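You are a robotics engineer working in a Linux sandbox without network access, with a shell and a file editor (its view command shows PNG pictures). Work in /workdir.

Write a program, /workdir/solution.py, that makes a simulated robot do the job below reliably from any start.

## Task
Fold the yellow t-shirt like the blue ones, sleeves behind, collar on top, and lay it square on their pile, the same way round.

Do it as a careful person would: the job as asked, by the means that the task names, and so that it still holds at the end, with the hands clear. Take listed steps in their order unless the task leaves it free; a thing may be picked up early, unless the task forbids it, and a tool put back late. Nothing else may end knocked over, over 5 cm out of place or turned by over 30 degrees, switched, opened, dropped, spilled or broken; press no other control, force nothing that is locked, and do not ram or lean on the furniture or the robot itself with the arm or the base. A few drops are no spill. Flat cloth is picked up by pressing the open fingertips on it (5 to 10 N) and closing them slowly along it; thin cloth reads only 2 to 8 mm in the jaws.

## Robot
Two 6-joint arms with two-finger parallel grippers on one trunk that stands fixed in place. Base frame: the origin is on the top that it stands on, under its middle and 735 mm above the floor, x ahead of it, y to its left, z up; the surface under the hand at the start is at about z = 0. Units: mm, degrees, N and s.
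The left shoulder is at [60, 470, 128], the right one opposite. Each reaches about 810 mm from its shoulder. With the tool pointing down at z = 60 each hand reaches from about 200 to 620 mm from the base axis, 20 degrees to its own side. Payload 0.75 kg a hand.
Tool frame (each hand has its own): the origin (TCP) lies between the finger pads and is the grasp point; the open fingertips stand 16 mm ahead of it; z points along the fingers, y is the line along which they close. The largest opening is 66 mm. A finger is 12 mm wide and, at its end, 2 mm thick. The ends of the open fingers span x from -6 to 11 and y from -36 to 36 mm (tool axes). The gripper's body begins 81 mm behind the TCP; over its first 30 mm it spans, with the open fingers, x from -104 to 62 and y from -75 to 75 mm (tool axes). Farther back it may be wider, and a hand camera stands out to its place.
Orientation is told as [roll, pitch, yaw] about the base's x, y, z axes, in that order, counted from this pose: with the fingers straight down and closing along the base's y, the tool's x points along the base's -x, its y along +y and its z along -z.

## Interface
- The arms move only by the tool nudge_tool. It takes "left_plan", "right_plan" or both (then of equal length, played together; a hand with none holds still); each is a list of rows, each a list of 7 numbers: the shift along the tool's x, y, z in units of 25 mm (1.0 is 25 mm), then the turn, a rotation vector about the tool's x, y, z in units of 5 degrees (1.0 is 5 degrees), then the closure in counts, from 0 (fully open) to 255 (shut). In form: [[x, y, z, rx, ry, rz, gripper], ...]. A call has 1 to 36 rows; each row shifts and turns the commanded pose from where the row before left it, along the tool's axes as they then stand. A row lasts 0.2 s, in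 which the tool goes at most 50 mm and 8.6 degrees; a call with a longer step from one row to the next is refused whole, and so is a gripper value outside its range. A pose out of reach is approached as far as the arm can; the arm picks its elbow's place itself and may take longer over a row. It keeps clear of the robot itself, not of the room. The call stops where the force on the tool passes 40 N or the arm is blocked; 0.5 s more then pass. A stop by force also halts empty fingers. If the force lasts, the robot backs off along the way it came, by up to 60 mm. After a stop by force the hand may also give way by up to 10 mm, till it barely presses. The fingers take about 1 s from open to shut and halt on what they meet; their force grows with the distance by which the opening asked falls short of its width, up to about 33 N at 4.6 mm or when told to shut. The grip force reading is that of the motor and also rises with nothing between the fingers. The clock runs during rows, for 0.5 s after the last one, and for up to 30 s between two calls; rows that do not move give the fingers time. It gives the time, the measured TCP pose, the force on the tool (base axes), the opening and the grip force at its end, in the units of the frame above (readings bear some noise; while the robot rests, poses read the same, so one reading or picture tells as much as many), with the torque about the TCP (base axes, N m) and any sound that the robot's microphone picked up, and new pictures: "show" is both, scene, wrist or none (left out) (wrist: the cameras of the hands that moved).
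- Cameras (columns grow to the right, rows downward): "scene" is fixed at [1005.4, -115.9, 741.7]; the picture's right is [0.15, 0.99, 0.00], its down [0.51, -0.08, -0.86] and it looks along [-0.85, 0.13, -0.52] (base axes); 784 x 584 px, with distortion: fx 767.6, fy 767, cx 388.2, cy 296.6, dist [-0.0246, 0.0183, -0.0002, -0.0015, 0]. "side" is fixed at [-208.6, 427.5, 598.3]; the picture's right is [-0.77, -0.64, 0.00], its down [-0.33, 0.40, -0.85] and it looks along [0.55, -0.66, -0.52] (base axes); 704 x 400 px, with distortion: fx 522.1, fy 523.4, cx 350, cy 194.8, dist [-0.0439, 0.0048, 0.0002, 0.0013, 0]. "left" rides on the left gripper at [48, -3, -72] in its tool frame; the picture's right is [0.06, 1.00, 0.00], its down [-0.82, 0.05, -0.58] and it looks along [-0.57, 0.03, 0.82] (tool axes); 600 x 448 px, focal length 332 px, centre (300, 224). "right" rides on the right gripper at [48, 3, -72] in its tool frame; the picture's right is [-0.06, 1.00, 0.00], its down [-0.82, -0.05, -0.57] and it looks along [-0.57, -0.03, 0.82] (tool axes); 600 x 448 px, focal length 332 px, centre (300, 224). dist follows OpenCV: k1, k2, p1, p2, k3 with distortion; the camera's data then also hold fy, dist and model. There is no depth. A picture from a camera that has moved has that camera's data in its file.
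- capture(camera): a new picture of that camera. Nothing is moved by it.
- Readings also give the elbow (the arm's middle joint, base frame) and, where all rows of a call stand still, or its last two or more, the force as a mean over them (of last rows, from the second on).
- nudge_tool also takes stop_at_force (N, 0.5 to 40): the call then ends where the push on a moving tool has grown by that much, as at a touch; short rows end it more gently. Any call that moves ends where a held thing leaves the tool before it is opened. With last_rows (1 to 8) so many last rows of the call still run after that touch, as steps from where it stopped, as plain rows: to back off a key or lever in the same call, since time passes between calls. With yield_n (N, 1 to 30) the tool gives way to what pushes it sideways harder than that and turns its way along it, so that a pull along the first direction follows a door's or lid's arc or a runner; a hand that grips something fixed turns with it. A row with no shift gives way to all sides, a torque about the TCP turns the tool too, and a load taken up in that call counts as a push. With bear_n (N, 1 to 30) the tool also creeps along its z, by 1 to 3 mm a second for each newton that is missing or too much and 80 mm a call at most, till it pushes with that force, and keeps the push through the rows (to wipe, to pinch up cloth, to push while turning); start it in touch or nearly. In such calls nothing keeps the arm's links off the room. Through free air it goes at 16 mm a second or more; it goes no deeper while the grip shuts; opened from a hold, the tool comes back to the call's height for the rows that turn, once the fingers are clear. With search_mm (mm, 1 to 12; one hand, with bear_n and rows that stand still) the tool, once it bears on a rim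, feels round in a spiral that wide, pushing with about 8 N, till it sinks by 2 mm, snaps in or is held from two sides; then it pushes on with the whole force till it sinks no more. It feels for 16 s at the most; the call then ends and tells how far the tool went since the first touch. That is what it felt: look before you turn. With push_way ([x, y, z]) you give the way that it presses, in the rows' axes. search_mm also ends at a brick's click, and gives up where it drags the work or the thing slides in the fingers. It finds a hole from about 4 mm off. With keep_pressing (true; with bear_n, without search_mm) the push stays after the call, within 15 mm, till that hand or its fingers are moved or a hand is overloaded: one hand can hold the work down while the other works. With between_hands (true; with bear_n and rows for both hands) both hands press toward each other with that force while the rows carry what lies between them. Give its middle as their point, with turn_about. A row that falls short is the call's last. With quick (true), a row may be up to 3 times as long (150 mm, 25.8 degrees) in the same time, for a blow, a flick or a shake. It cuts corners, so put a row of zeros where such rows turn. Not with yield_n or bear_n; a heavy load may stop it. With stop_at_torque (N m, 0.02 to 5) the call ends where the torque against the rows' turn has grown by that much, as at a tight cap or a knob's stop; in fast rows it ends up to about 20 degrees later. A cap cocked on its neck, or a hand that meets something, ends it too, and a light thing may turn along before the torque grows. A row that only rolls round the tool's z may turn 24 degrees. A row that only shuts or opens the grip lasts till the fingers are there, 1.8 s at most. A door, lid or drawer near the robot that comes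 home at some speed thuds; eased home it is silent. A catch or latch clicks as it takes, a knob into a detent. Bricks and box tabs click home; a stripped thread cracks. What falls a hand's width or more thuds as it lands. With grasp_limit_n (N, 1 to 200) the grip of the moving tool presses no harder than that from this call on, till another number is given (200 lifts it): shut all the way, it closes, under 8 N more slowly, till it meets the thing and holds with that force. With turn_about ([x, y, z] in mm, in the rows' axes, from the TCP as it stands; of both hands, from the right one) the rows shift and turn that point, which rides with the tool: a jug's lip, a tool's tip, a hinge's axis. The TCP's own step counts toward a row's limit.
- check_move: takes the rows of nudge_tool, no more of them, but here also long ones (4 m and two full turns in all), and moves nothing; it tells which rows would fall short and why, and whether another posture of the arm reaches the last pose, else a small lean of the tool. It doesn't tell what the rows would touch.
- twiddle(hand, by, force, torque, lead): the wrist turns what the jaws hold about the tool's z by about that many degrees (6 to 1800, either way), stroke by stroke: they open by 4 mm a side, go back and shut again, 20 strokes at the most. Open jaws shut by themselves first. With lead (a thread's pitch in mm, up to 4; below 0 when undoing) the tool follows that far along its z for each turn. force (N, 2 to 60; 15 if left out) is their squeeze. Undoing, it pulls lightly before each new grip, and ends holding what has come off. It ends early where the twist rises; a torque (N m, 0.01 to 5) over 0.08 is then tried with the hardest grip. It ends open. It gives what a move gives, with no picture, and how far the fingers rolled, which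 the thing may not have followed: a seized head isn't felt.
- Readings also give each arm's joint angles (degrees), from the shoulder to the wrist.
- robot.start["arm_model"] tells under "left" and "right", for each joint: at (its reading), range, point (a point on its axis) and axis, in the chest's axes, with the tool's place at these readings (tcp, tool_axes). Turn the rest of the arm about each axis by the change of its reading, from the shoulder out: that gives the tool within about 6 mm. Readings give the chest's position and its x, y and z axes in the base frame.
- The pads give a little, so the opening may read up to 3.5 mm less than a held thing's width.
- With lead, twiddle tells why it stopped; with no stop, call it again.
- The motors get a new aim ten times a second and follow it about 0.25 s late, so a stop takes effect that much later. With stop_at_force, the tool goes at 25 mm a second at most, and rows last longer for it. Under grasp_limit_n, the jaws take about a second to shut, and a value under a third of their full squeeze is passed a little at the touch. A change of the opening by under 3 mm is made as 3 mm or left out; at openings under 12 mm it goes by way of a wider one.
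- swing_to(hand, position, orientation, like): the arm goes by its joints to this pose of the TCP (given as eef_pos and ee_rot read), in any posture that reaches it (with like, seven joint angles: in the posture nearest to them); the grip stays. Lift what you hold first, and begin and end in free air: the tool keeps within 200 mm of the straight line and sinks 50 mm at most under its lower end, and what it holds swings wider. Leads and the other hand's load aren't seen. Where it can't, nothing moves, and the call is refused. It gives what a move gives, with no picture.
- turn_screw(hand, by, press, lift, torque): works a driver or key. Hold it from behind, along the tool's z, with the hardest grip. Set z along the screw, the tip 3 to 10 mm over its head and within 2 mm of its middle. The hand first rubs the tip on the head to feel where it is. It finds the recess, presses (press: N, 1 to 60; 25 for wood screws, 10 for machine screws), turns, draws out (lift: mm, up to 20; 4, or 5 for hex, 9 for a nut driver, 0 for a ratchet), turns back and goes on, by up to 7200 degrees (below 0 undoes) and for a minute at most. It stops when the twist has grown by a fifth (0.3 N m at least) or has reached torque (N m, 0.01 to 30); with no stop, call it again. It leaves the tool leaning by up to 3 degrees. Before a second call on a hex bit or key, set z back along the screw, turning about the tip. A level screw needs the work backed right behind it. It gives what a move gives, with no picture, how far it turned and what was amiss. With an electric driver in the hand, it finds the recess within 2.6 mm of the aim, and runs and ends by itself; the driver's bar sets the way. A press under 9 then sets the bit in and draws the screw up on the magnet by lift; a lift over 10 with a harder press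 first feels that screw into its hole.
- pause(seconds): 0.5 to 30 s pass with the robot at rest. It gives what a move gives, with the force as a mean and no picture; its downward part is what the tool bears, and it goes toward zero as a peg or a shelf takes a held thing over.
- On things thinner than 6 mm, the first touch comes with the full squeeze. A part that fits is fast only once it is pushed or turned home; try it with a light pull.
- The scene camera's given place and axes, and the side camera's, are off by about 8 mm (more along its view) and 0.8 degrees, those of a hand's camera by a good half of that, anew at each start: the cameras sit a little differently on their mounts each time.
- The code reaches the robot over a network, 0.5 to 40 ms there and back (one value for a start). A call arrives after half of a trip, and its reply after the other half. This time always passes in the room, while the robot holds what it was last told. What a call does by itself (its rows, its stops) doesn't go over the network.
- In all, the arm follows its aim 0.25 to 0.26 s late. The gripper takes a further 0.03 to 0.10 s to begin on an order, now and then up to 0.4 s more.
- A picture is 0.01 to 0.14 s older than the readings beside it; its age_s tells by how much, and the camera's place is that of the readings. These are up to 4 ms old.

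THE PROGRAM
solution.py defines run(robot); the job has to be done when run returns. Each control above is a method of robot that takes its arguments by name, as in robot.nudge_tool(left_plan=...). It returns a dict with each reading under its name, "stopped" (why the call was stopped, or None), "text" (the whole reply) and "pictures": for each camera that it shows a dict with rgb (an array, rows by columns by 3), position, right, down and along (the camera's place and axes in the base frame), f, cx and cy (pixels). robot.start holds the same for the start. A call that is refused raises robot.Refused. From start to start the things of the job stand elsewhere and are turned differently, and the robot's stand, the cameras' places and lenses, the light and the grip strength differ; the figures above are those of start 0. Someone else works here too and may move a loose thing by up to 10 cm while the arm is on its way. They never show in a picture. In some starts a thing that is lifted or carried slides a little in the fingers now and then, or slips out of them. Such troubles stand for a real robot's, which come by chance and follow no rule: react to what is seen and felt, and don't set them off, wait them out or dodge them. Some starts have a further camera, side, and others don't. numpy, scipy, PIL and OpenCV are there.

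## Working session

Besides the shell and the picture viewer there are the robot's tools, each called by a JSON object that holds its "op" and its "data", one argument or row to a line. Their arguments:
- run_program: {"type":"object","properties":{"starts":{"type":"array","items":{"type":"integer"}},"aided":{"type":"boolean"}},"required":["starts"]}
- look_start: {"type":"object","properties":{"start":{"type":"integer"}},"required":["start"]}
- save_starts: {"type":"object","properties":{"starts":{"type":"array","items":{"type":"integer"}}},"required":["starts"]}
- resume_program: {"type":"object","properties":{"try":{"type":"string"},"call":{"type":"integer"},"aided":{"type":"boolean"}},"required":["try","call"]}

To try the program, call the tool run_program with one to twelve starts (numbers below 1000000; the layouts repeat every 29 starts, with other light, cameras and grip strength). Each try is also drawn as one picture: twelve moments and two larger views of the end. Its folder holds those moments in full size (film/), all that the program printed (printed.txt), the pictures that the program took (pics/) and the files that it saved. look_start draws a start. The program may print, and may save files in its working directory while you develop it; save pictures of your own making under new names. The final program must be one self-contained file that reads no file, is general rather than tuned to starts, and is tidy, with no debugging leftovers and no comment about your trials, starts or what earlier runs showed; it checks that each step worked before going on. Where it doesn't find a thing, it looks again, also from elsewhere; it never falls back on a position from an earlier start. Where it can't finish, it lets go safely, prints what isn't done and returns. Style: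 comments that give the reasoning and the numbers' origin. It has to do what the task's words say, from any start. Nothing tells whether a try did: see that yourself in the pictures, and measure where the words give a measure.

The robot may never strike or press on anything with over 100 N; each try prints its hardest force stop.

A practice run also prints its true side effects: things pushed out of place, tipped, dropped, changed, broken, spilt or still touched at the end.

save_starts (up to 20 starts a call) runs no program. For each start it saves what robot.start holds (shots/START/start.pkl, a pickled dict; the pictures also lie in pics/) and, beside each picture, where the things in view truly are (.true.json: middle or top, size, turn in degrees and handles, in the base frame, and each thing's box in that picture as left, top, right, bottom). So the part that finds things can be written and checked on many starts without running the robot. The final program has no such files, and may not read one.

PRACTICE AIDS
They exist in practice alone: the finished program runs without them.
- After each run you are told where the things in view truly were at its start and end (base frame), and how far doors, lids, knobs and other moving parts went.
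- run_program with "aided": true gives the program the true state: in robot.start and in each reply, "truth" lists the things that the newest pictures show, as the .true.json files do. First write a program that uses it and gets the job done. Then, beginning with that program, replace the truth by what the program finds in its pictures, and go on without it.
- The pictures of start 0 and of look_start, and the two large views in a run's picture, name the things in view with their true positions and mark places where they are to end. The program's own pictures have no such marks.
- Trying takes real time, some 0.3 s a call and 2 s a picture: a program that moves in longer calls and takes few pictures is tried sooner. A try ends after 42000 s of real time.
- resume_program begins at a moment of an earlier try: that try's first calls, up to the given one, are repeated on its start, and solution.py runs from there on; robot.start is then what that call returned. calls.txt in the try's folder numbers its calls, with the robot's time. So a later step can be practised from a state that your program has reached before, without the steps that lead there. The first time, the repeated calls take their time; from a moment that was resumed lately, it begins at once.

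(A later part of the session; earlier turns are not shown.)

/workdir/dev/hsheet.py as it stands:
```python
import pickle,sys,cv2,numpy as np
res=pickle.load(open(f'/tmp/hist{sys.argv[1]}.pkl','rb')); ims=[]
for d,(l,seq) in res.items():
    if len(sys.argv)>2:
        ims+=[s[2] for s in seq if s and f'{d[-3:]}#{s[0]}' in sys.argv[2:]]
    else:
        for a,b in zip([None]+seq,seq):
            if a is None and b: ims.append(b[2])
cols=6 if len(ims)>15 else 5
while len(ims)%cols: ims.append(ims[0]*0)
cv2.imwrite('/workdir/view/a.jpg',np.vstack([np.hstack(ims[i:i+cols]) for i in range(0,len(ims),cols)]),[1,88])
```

View /workdir/runs/039_start328/film.png

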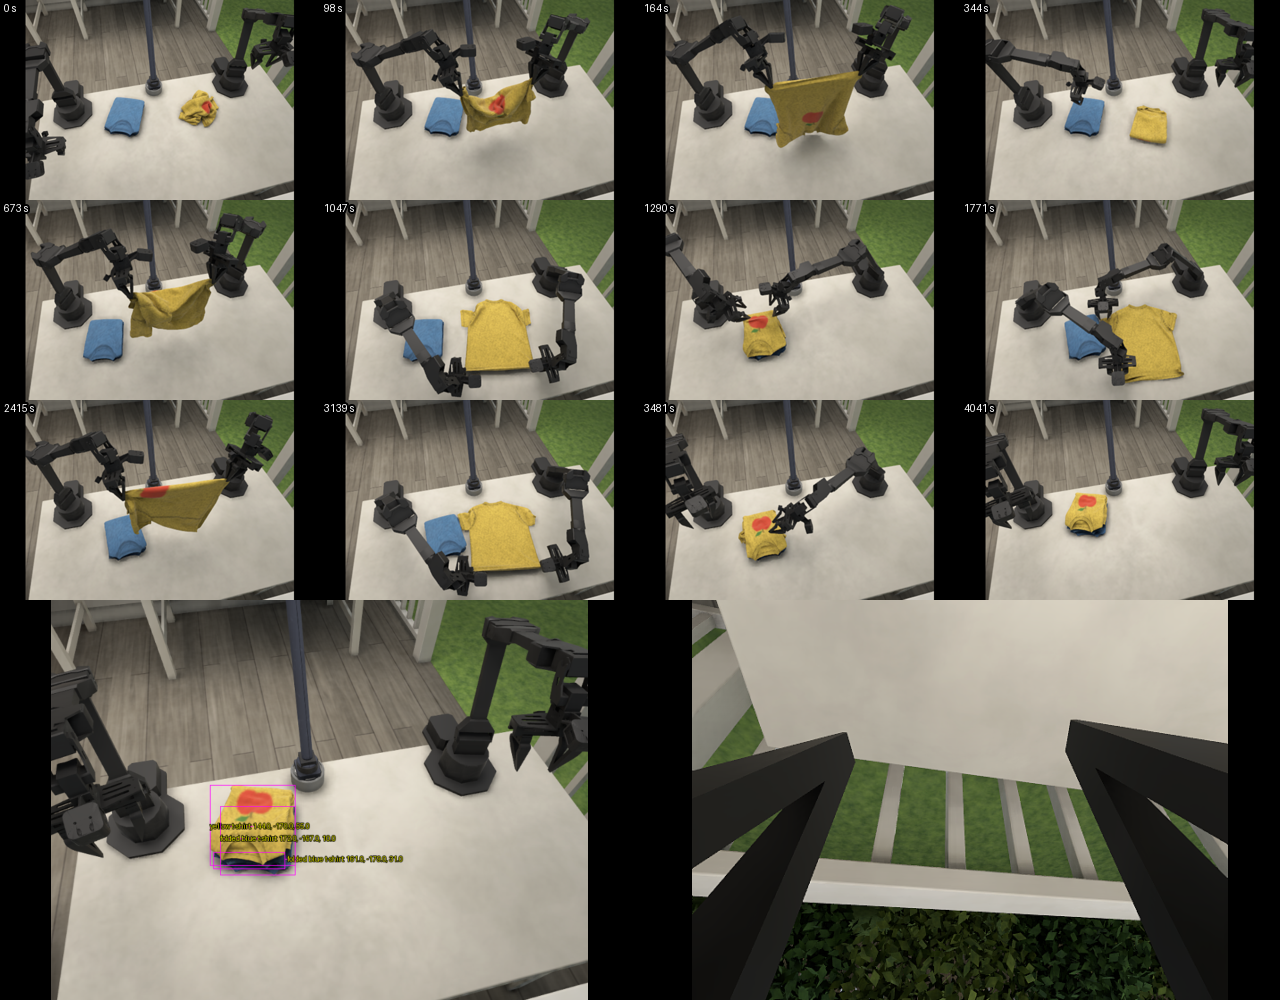

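View /workdir/view/e1.jpg

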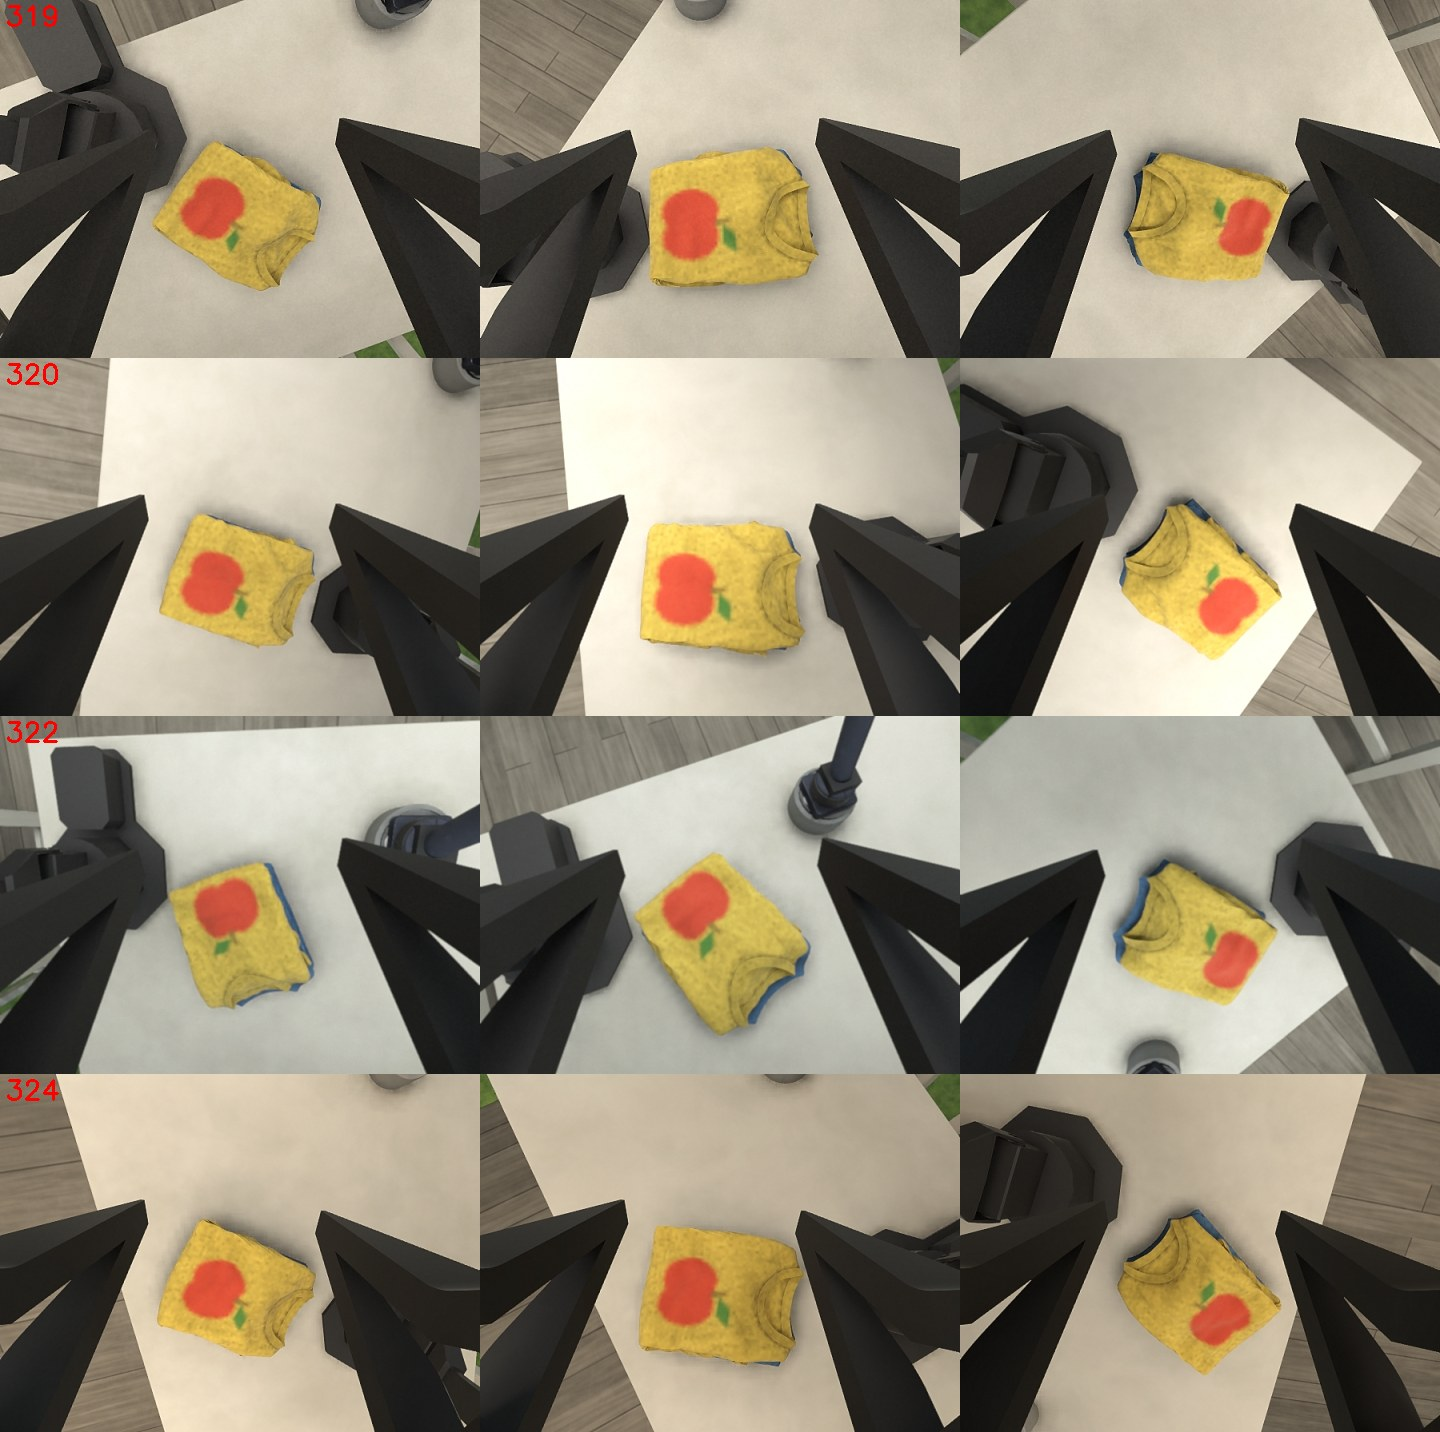

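View /workdir/view/e2.jpg

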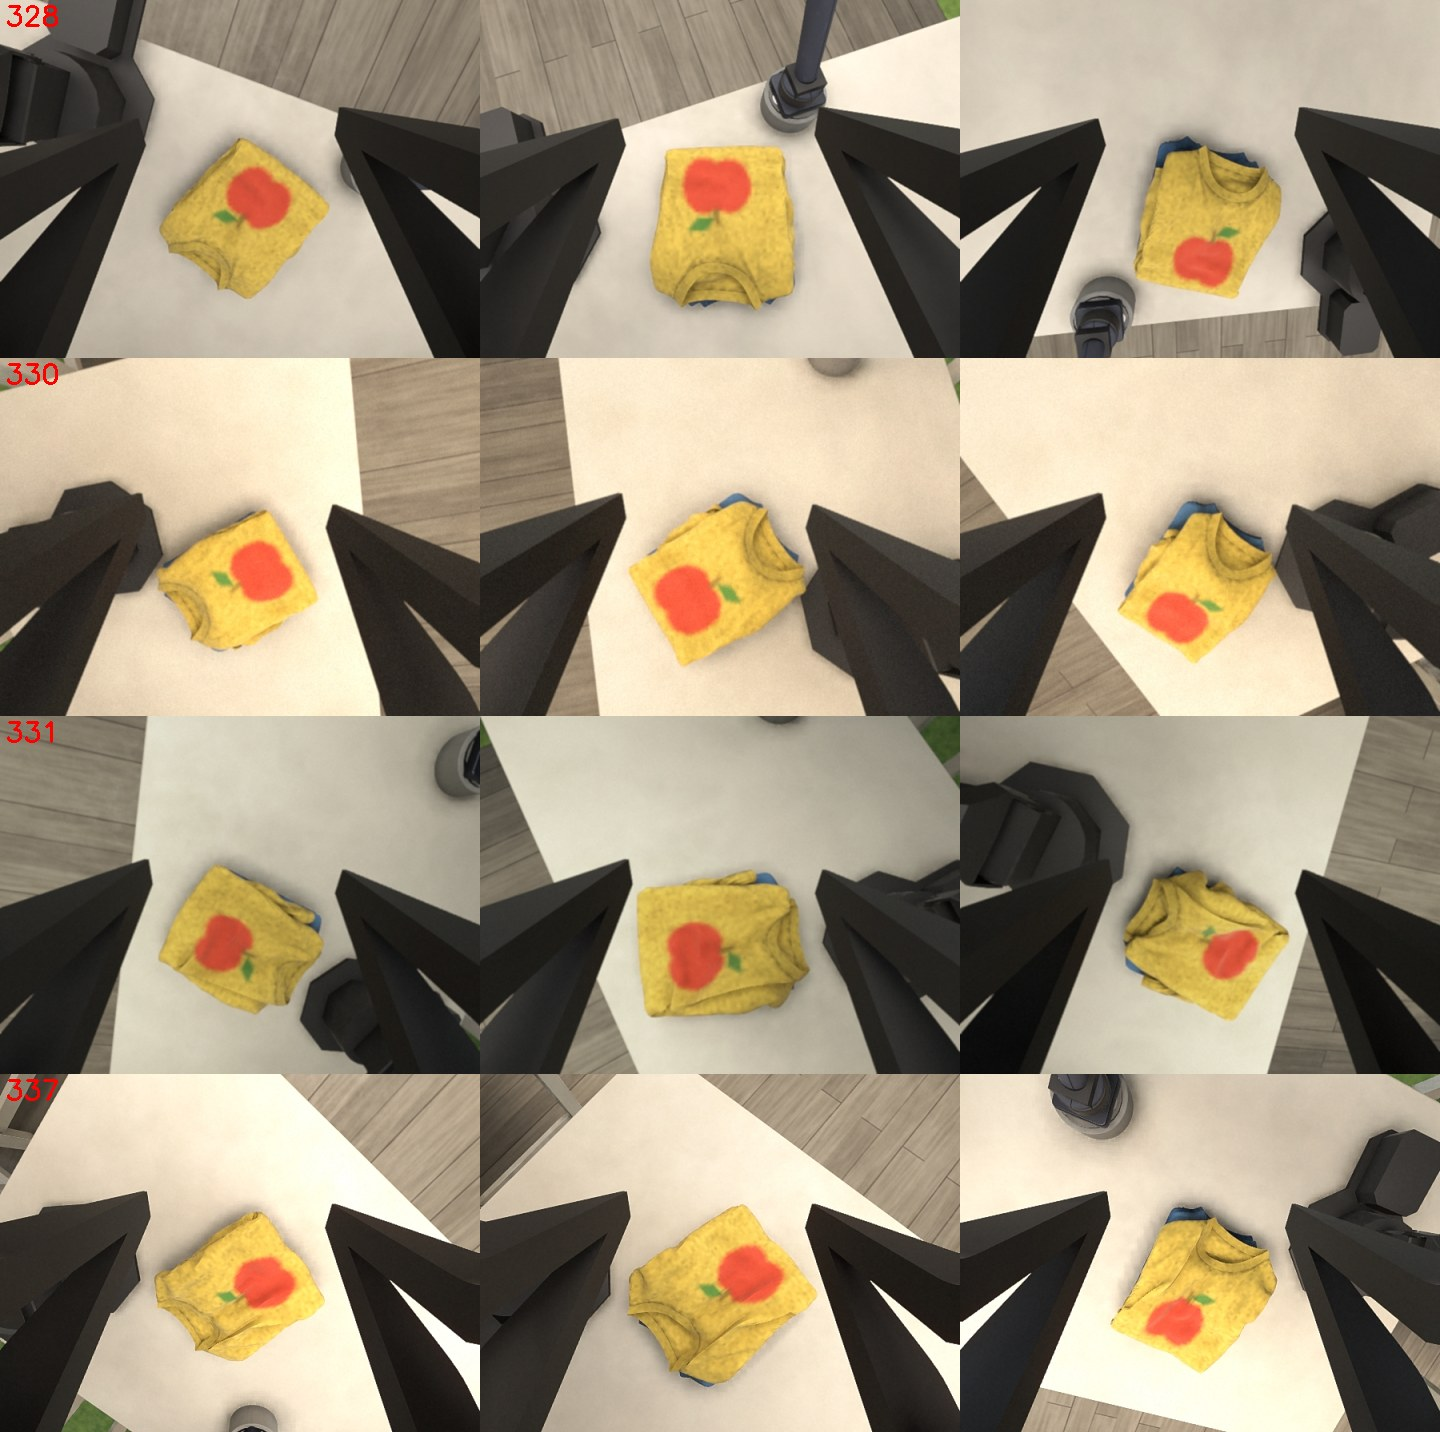

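View /workdir/view/e3.jpg

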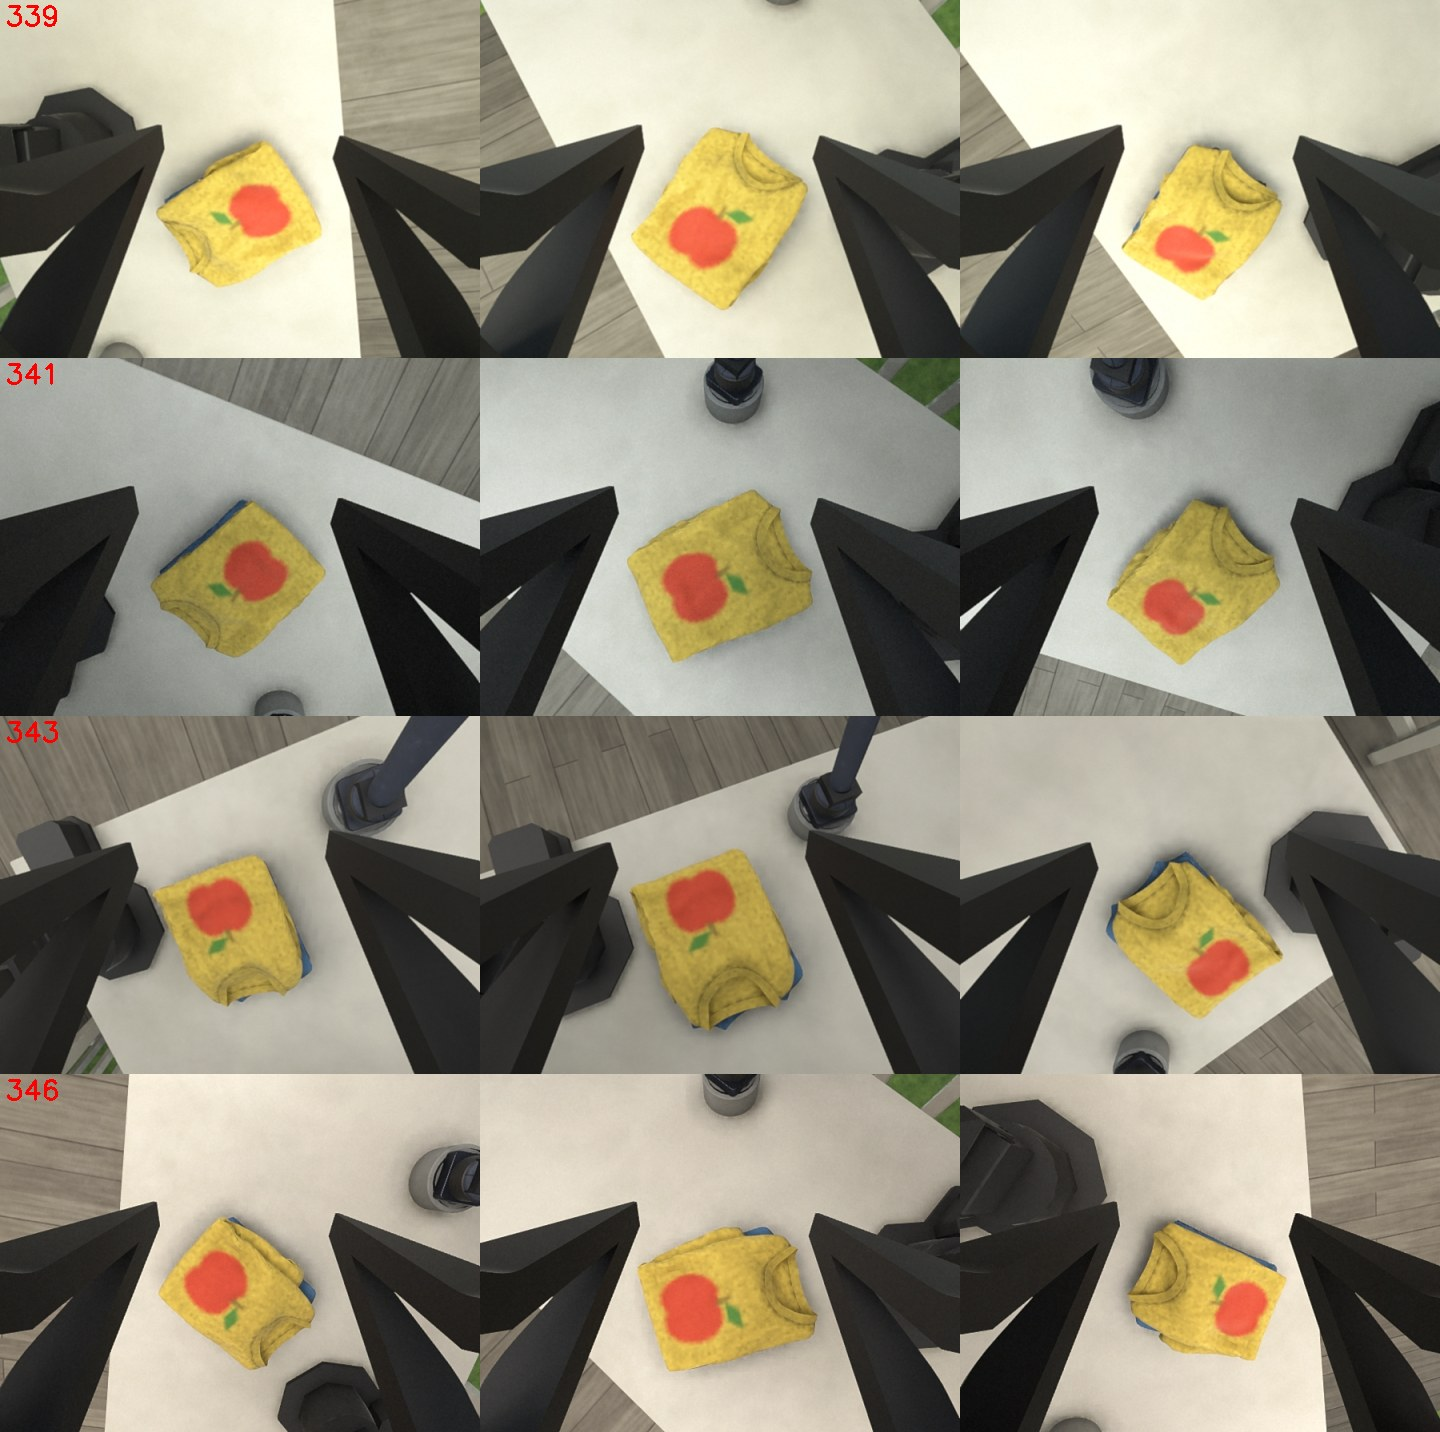

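```bash
cd /workdir; cmp solution.py solution_v10.py && echo same; cd dev; time timeout 570 python3 hist.py 039
```

```text
same
            collar moved size edges stick square smooth
319 #277   0.18 0.00 0.75 0.64 1.08 0.27 0.71
319 #292   0.46 0.00 0.77 0.72 1.14 0.34 0.45
319 #307   0.52 0.00 0.84 0.71 1.01 0.32 0.46
319 #322   0.73 0.00 0.83 0.87 1.27 0.56 0.74
319 #341 M 0.47 0.00 0.84 0.53 0.93 0.30 0.40
319 #785   0.23 0.00 1.22 0.74 2.03 1.47 0.74
319 #798   0.32 0.00 1.16 0.75 2.05 1.47 0.34
319 #812   0.23 0.00 0.98 0.95 2.01 1.39 0.74
319 #826   0.18 0.00 1.08 0.98 2.27 1.77 0.76
319 #843 M 0.14 0.00 1.08 0.85 2.32 1.73 0.73
319 #1167   0.50 0.00 0.62 0.51 0.65 0.40 0.40
319 #1184 M 0.59 0.00 0.36 0.23 0.52 0.01 0.37
319 #1194 M 0.50 0.00 0.46 0.25 0.53 0.00 0.37
319 #1200   0.50 0.00 0.51 0.32 0.46 0.01 0.37

320 #309   0.45 0.00 0.81 0.26 0.66 0.37 0.44
320 #326 M 0.45 0.00 0.77 0.14 0.66 0.35 0.41
320 #337 M 0.55 0.00 0.85 0.24 0.68 0.27 0.45
320 #344   0.45 0.00 0.85 0.25 0.61 0.24 0.45

322 #265   0.18 0.00 1.18 0.70 1.20 0.77 1.04
322 #278   0.23 0.00 1.14 0.68 1.20 0.82 1.19
322 #291   0.55 0.00 0.65 0.65 0.93 0.53 1.27
322 #304   0.59 0.00 0.73 0.70 0.97 0.52 1.32
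322 #514   0.97 0.00 1.28 1.21 1.81 1.15 0.29
322 #717   0.82 0.00 0.56 0.82 1.16 0.50 0.71
322 #731   1.00 0.00 0.31 0.29 0.60 0.50 0.57
322 #989   0.06 0.00 0.87 0.62 1.07 0.54 0.35
322 #1002   0.09 0.00 0.87 0.58 0.73 0.42 0.34
322 #1019   0.06 0.00 0.91 0.49 0.79 0.41 0.35
322 #1029 M 0.10 0.00 0.79 0.36 0.73 0.44 0.32
322 #1040 M 0.17 0.00 1.03 0.32 0.80 0.46 0.33
322 #1050 M 0.14 0.00 0.91 0.35 0.71 0.33 0.36
322 #1056   0.15 0.35 0.99 0.32 0.79 0.42 0.36

324 #276   0.27 0.00 0.44 0.23 0.26 0.04 0.44
324 #295 M 0.44 0.00 0.44 0.30 0.30 0.02 0.48
324 #301   0.45 0.00 0.48 0.30 0.30 0.03 0.46

328 #285   1.14 0.00 2.28 1.33 2.02 1.07 0.44
328 #298   1.14 0.00 2.18 1.22 1.84 0.99 0.44
328 #310   1.05 0.00 1.69 1.23 1.84 0.70 0.47
328 #325   1.00 0.00 1.51 1.05 1.54 0.51 0.48
328 #341   1.05 0.00 1.51 1.05 1.55 0.52 0.50
328 #360 M 0.91 0.00 1.48 1.00 1.47 0.53 0.51
328 #378 M 0.68 0.00 1.48 1.00 1.46 0.45 0.52
328 #748   1.23 0.00 0.67 0.62 0.83 0.60 0.46
328 #762   1.23 0.00 0.47 0.38 0.69 0.42 0.43
328 #776   1.05 0.00 0.46 0.32 0.62 0.57 0.42
328 #790   1.09 0.00 0.53 0.38 0.89 0.52 0.40
328 #1084   0.37 0.00 2.08 1.23 1.85 0.99 0.43
328 #1098   0.55 0.00 1.52 0.86 1.42 0.81 0.49
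328 #1112   0.50 0.00 1.39 0.74 1.22 0.61 0.48
328 #1124   0.37 0.00 1.25 0.74 1.22 0.65 0.47
328 #1766   0.26 0.00 1.85 1.34 2.04 1.19 0.41
328 #1779   0.28 0.00 1.56 1.02 1.50 1.05 0.45
328 #1793   0.27 0.00 1.21 1.02 1.50 0.96 0.44
328 #1805   0.27 0.00 1.22 1.03 1.75 1.03 0.45
328 #2037   0.45 0.00 0.68 0.40 0.55 0.14 0.38
328 #2054 M 0.50 0.00 0.63 0.40 0.54 0.03 0.40
328 #2066 M 0.36 0.00 0.77 0.56 0.84 0.10 0.38
328 #2078 M 0.45 0.11 0.85 0.49 0.72 0.23 0.36
328 #2084   0.45 0.11 0.81 0.47 0.72 0.10 0.34
328 #2098   0.45 0.11 0.73 0.41 0.49 0.12 0.34

330 #249   0.41 0.00 0.82 0.71 1.06 0.48 0.35
330 #263   0.36 0.00 0.83 0.72 1.05 0.51 0.41
330 #276   0.32 0.00 0.78 0.71 1.07 0.49 0.63
330 #540   0.24 0.00 0.73 0.25 0.86 0.53 0.39
330 #553   0.32 0.00 0.81 0.21 0.73 0.31 0.35
330 #571 M 0.41 0.23 0.85 0.24 0.78 0.28 0.32
330 #577   0.32 0.25 0.73 0.22 0.85 0.25 0.33

331 #286   0.35 0.00 0.53 0.69 0.95 0.55 0.34
331 #298   1.06 0.00 0.55 0.49 0.62 0.49 0.28
331 #312   0.92 0.00 0.65 0.51 0.64 0.46 0.29
331 #751   0.83 0.00 0.71 0.58 1.21 0.50 0.51
331 #765   0.90 0.00 0.49 0.51 0.65 0.09 0.53
331 #1114   0.23 0.00 0.71 0.75 1.05 0.59 0.34
331 #1126   0.11 0.00 0.60 0.67 0.91 0.24 0.37
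331 #1139   0.18 0.00 0.77 0.64 0.87 0.31 0.50
331 #1391   0.64 0.00 1.23 1.40 2.13 1.01 0.45
331 #1725   0.21 0.00 1.77 1.24 1.86 1.25 0.86
331 #1738   0.27 0.00 1.44 0.91 1.34 1.01 0.86
331 #1751   0.50 0.00 1.16 0.61 1.21 1.02 0.86
331 #1763   0.41 0.00 0.70 0.61 0.82 0.66 0.86
331 #1780 M 0.32 0.15 0.86 0.47 0.92 0.52 0.94
331 #1786   0.27 0.00 0.83 0.44 0.93 0.50 0.87
331 #1798   0.14 0.00 0.49 0.39 0.69 0.32 0.88
331 #1813   0.09 0.00 0.51 0.29 0.53 0.22 0.92

337 #251   0.91 0.00 1.47 0.85 1.33 1.09 0.67
337 #265   1.05 0.00 1.34 0.69 1.40 1.11 0.72
337 #278   0.95 0.00 1.00 0.65 1.13 0.91 0.75
337 #292   1.05 0.00 0.79 0.42 1.07 0.84 0.73
337 #563   0.33 0.00 2.46 1.25 2.40 1.62 0.32
337 #909   0.64 0.00 1.36 0.69 1.54 1.11 0.33
337 #924   0.68 0.00 1.00 0.67 1.07 0.88 0.40
337 #937   0.50 0.00 0.68 0.35 0.94 0.63 0.45
337 #951   0.64 0.00 0.83 0.49 1.47 0.95 0.41
337 #1319   0.18 0.00 0.90 1.01 1.48 0.51 0.84
337 #1333   0.13 0.00 0.60 0.70 0.97 0.17 0.93
337 #1345   0.23 0.00 0.51 0.61 0.82 0.31 0.83
337 #1362 M 0.09 0.00 0.47 0.24 0.62 0.29 0.92
337 #1373   0.18 0.00 0.62 0.46 0.68 0.42 0.98
337 #1379   0.23 0.00 0.68 0.60 0.79 0.38 1.01

339 #267   0.50 0.00 0.88 0.50 0.29 0.02 0.35
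339 #663   0.45 0.00 0.87 1.09 2.00 0.97 0.40
339 #675   0.50 0.00 0.72 0.62 1.28 0.64 0.41
339 #694 M 0.50 0.00 0.80 0.53 1.48 0.74 0.43
339 #926   0.36 0.00 0.52 0.28 0.67 0.27 0.39
339 #944 M 0.36 0.00 0.48 0.33 0.67 0.30 0.37
339 #954 M 0.41 0.00 0.52 0.36 0.70 0.34 0.35
339 #960   0.36 0.00 0.52 0.38 0.70 0.27 0.34

341 #252   0.36 0.00 0.69 0.79 1.11 0.48 0.36
341 #266   0.27 0.00 0.54 0.40 0.67 0.25 0.38

343 #270   0.40 0.00 0.31 0.54 0.69 0.37 0.38
343 #285   0.44 0.00 0.51 0.42 0.49 0.12 0.38
343 #303 M 0.51 0.00 0.71 0.33 0.35 0.05 0.36
343 #309   0.52 0.00 0.55 0.32 0.36 0.03 0.36

346 #254   0.59 0.00 0.56 0.77 1.08 0.02 0.38
346 #269   0.64 0.00 0.63 0.78 1.10 0.13 0.44
346 #284   0.45 0.00 0.60 0.86 1.24 0.29 0.55
346 #299   0.43 0.00 0.56 0.83 1.18 0.05 0.35
346 #318 M 0.44 0.00 0.61 0.34 0.39 0.04 0.40
346 #546   0.77 0.00 0.61 0.31 0.70 0.42 0.50
346 #565 M 0.86 0.00 0.53 0.21 0.74 0.44 0.48
346 #576 M 0.59 0.00 0.61 0.25 0.73 0.16 0.42
346 #582   0.59 0.00 0.65 0.24 0.73 0.18 0.40

real	1m44.370s
user	3m7.381s
sys	0m13.955s
```

```bash
cd /workdir/dev; python3 hsheet.py 039 319#1200 320#344 322#1056 324#301 328#2098 330#577 331#1813 337#1379 339#960 341#266 343#309 346#582 319#277 319#322 319#785 319#826 322#265 322#717 322#731 337#251 337#292 330#276 331#765 346#284; cp ../view/a.jpg ../view/f1.jpg; ls ../runs/039_start331/pics/*.png | sed 's/.*\///' | sort -n | awk -F_ '$1>1391 && $1<1730' | tr '\n' ' '; echo; ls ../runs/039_start337/pics/*.png | sed 's/.*\///' | sort -n | awk -F_ '$1>951 && $1<1325' | tr '\n' ' '; cat laid.py | head -30; cat sn.py lk.py
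```

```text
1393_left.png 1395_left.png 1397_left.png 1398_right.png 1400_left.png 1401_right.png 1419_left.png 1420_right.png 1422_left.png 1423_right.png 1425_left.png 1426_right.png 1443_left.png 1444_right.png 1446_left.png 1447_right.png 1449_left.png 1450_right.png 1465_left.png 1466_right.png 1468_left.png 1469_right.png 1472_left.png 1473_right.png 1490_left.png 1491_right.png 1493_left.png 1494_right.png 1496_left.png 1497_right.png 1516_left.png 1517_right.png 1519_left.png 1520_right.png 1522_left.png 1523_right.png 1543_left.png 1544_right.png 1546_left.png 1547_right.png 1549_left.png 1550_right.png 1572_left.png 1573_right.png 1575_left.png 1576_right.png 1579_left.png 1580_right.png 1599_left.png 1600_right.png 1602_left.png 1603_right.png 1605_left.png 1606_right.png 1619_left.png 1620_right.png 1622_left.png 1623_right.png 1625_right.png 1637_left.png 1638_right.png 1640_left.png 1641_right.png 1643_right.png 1654_left.png 1655_right.png 1657_left.png 1658_right.png 1661_left.png 1662_right.png 1676_left.png 1677_right.png 1679_left.png 1680_right.png 1687_left.png 1689_left.png 1691_left.png 1693_left.png 1694_right.png 1711_left.png 1712_right.png 1714_left.png 1715_right.png 1725_left.png 1727_left.png 1729_left.png 
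953_left.png 955_left.png 957_left.png 958_right.png 960_left.png 961_right.png 978_left.png 979_right.png 981_left.png 982_right.png 984_left.png 985_right.png 1003_left.png 1004_right.png 1006_left.png 1007_right.png 1009_left.png 1010_right.png 1028_left.png 1029_right.png 1031_left.png 1032_right.png 1034_left.png 1035_right.png 1050_left.png 1051_right.png 1053_left.png 1054_right.png 1056_left.png 1057_right.png 1073_left.png 1074_right.png 1076_left.png 1077_right.png 1079_left.png 1080_right.png 1097_left.png 1098_right.png 1100_left.png 1101_right.png 1103_left.png 1104_right.png 1122_left.png 1123_right.png 1125_left.png 1126_right.png 1128_left.png 1129_right.png 1146_left.png 1147_right.png 1149_left.png 1150_right.png 1152_left.png 1153_right.png 1170_left.png 1171_right.png 1173_left.png 1174_right.png 1176_left.png 1177_right.png 1194_left.png 1195_right.png 1197_left.png 1198_right.png 1200_left.png 1201_right.png 1213_left.png 1214_right.png 1216_left.png 1217_right.png 1219_right.png 1231_left.png 1232_right.png 1234_left.png 1235_right.png 1237_right.png 1248_left.png 1249_right.png 1251_left.png 1252_right.png 1255_left.png 1256_right.png 1272_left.png 1273_right.png 1275_left.png 1276_right.png 1283_left.png 1285_left.png 1287_left.png 1289_left.png 1290_right.png 1306_left.png 1307_right.png 1309_left.png 1310_right.png 1319_left.png 1321_left.png 1323_left.png import sys; sys.path.insert(0,'/workdir/dev')
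from load import *
# laid.py TILE COLS dirs... : laid packets in the pile's frame as the program found it
def cases(dirs):
    for d in [d for a in dirs for d in sorted(glob.glob(a),key=lambda d:(d.split('_start')[0],int(d.split('_start')[1])))]:
        fr=tp=None
        for l in open(d+'/log.txt'):
            m=re.match(r'(?:FOUND|PILE) \[\s*(-?[\d.]+)\s+(-?[\d.]+)\] (-?\d+)',l)
            if m: fr=Frame((float(m[1]),float(m[2])),heading(float(m[3])))
            if l.startswith('PILE'): h=float(l.split('[[')[0].split()[-1])
            if l.startswith('TURNING_PLAN'): tp=l.split()[1]
            m=re.match(r'MEASURE (laid\d*)',l)
            if m: yield d,m[1],fr,h,tp
def render(vs,fr,height,size=300):
    P=fr.grid(size,size,1.0)[::-1][:size,:size]; col=np.zeros(P.shape[:2]+(3,),np.float32); best=np.zeros(P.shape[:2])
    for k,v in enumerate(vs):
        laid,q=project(v,v.colour,height,P); q=q*(3 if k==1 else 1); col[q>best]=laid[q>best]; best=np.maximum(best,q)
    return np.ascontiguousarray(np.clip(col[...,::-1]*215,0,255).astype(np.uint8))
def sheet(ims,w,cols):
    ims=[cv2.resize(im,(w,w*im.shape[0]//im.shape[1]),interpolation=cv2.INTER_AREA) for im in ims]
    while len(ims)%cols: ims.append(ims[0]*0)
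    cv2.imwrite('/workdir/view/a.jpg',np.vstack([np.hstack(ims[i:i+cols]) for i in range(0,len(ims),cols)]),[1,88])
if __name__=='__main__':
    ims=[]
    for d,tag,fr,h,tp in cases(sys.argv[3:]):
        im=render(vload(f'{d}/v_{tag}.pkl'),fr,62.); cv2.rectangle(im,(56,36),(244,264),(255,0,0),1)
        cv2.putText(im,f"{d[-11:].split('/')[-1].replace('_start','/')} {tag[4:]} {fr.origin.astype(int)} {bearing(fr.v):.0f} c{tp}",(2,14),0,.45,(0,0,255),1); ims.append(im)
    sheet(ims,int(sys.argv[1]),int(sys.argv[2]))
import glob,sys,cv2,numpy as np
ims=[]
for d in sys.argv[1:]:
  for f in sorted(glob.glob(f'runs/{d}*/s0*.jpg')):
    im=cv2.imread(f); b,g,r=im.astype(int).transpose(2,0,1); m=(r>1.5*b+10)&(g>1.3*b)&(r>=g)&(r>90); m=cv2.morphologyEx(np.uint8(m),cv2.MORPH_OPEN,np.ones((5,5)))
    y,x=[int(np.median(a)) for a in np.nonzero(m)] if m.any() else (300,400); h=115 if 'scene' in f else 220
    im=cv2.copyMakeBorder(im,h,h,h,h,0)[max(y-15,0):max(y-15,0)+2*h,x:x+2*h]; im=cv2.resize(im,(400,400),interpolation=cv2.INTER_CUBIC); cv2.putText(im,d+f.split('/')[-1][4:-4],(3,18),0,.6,(0,0,255),2); ims.append(im)
  fs=sorted(glob.glob(f'runs/{d}*/pics/*.png'),key=lambda f:int(f.split('/')[-1].split('_')[0])); ims.append(cv2.imread(fs[-2])[48:,100:500])
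while len(ims)%4: ims.append(ims[0]*0)
cv2.imwrite('view/a.jpg',np.vstack([np.hstack(ims[i:i+4]) for i in range(0,len(ims),4)]),[1,88])
from st33 import *
rows=[]
for run in sys.argv[1:]:
    d,=glob.glob(f'/workdir/runs/{run}*'); s=d.split('start')[1]; ims=[]
    m=re.search(r'FIT_FLAT \[\s*(-?[\d.]+)\s+(-?[\d.]+)\] (-?\d+)',open(d+'/log.txt').read()); fr=Frame((float(m[1]),float(m[2])),heading(float(m[3]))); F=Frame(fr.place((0,215)),fr.v)
    for f in sorted(glob.glob(d+'/v_[0-9]*.pkl')):
        i=top(vload(f),F,6.,480,480); cv2.putText(i,f'{run} {s} {f.split("/")[-1][2:-4]}',(3,24),0,.8,(0,0,255),2)
        for k in(-1,1): cv2.line(i,(240+k*77,455),(240+k*85,60),(255,0,0),1)
        ims.append(i)
    if os.path.exists(d+'/v_laid1.pkl'):
        P=pickle.load(open(d+'/pile1.pkl','rb')); i=render(vload(d+'/v_laid1.pkl'),Frame(*P['frame']),P['top']+19); cv2.rectangle(i,(56,36),(244,264),(255,0,0),1); ims.append(i[:,::-1])
    rows.append([cv2.resize(i,(380,380),interpolation=cv2.INTER_AREA) for i in ims])
n=max(map(len,rows)); cv2.imwrite('/workdir/view/a.jpg',np.vstack([np.hstack((r+[r[0]*0]*n)[:n]) for r in rows]),[1,88])
```

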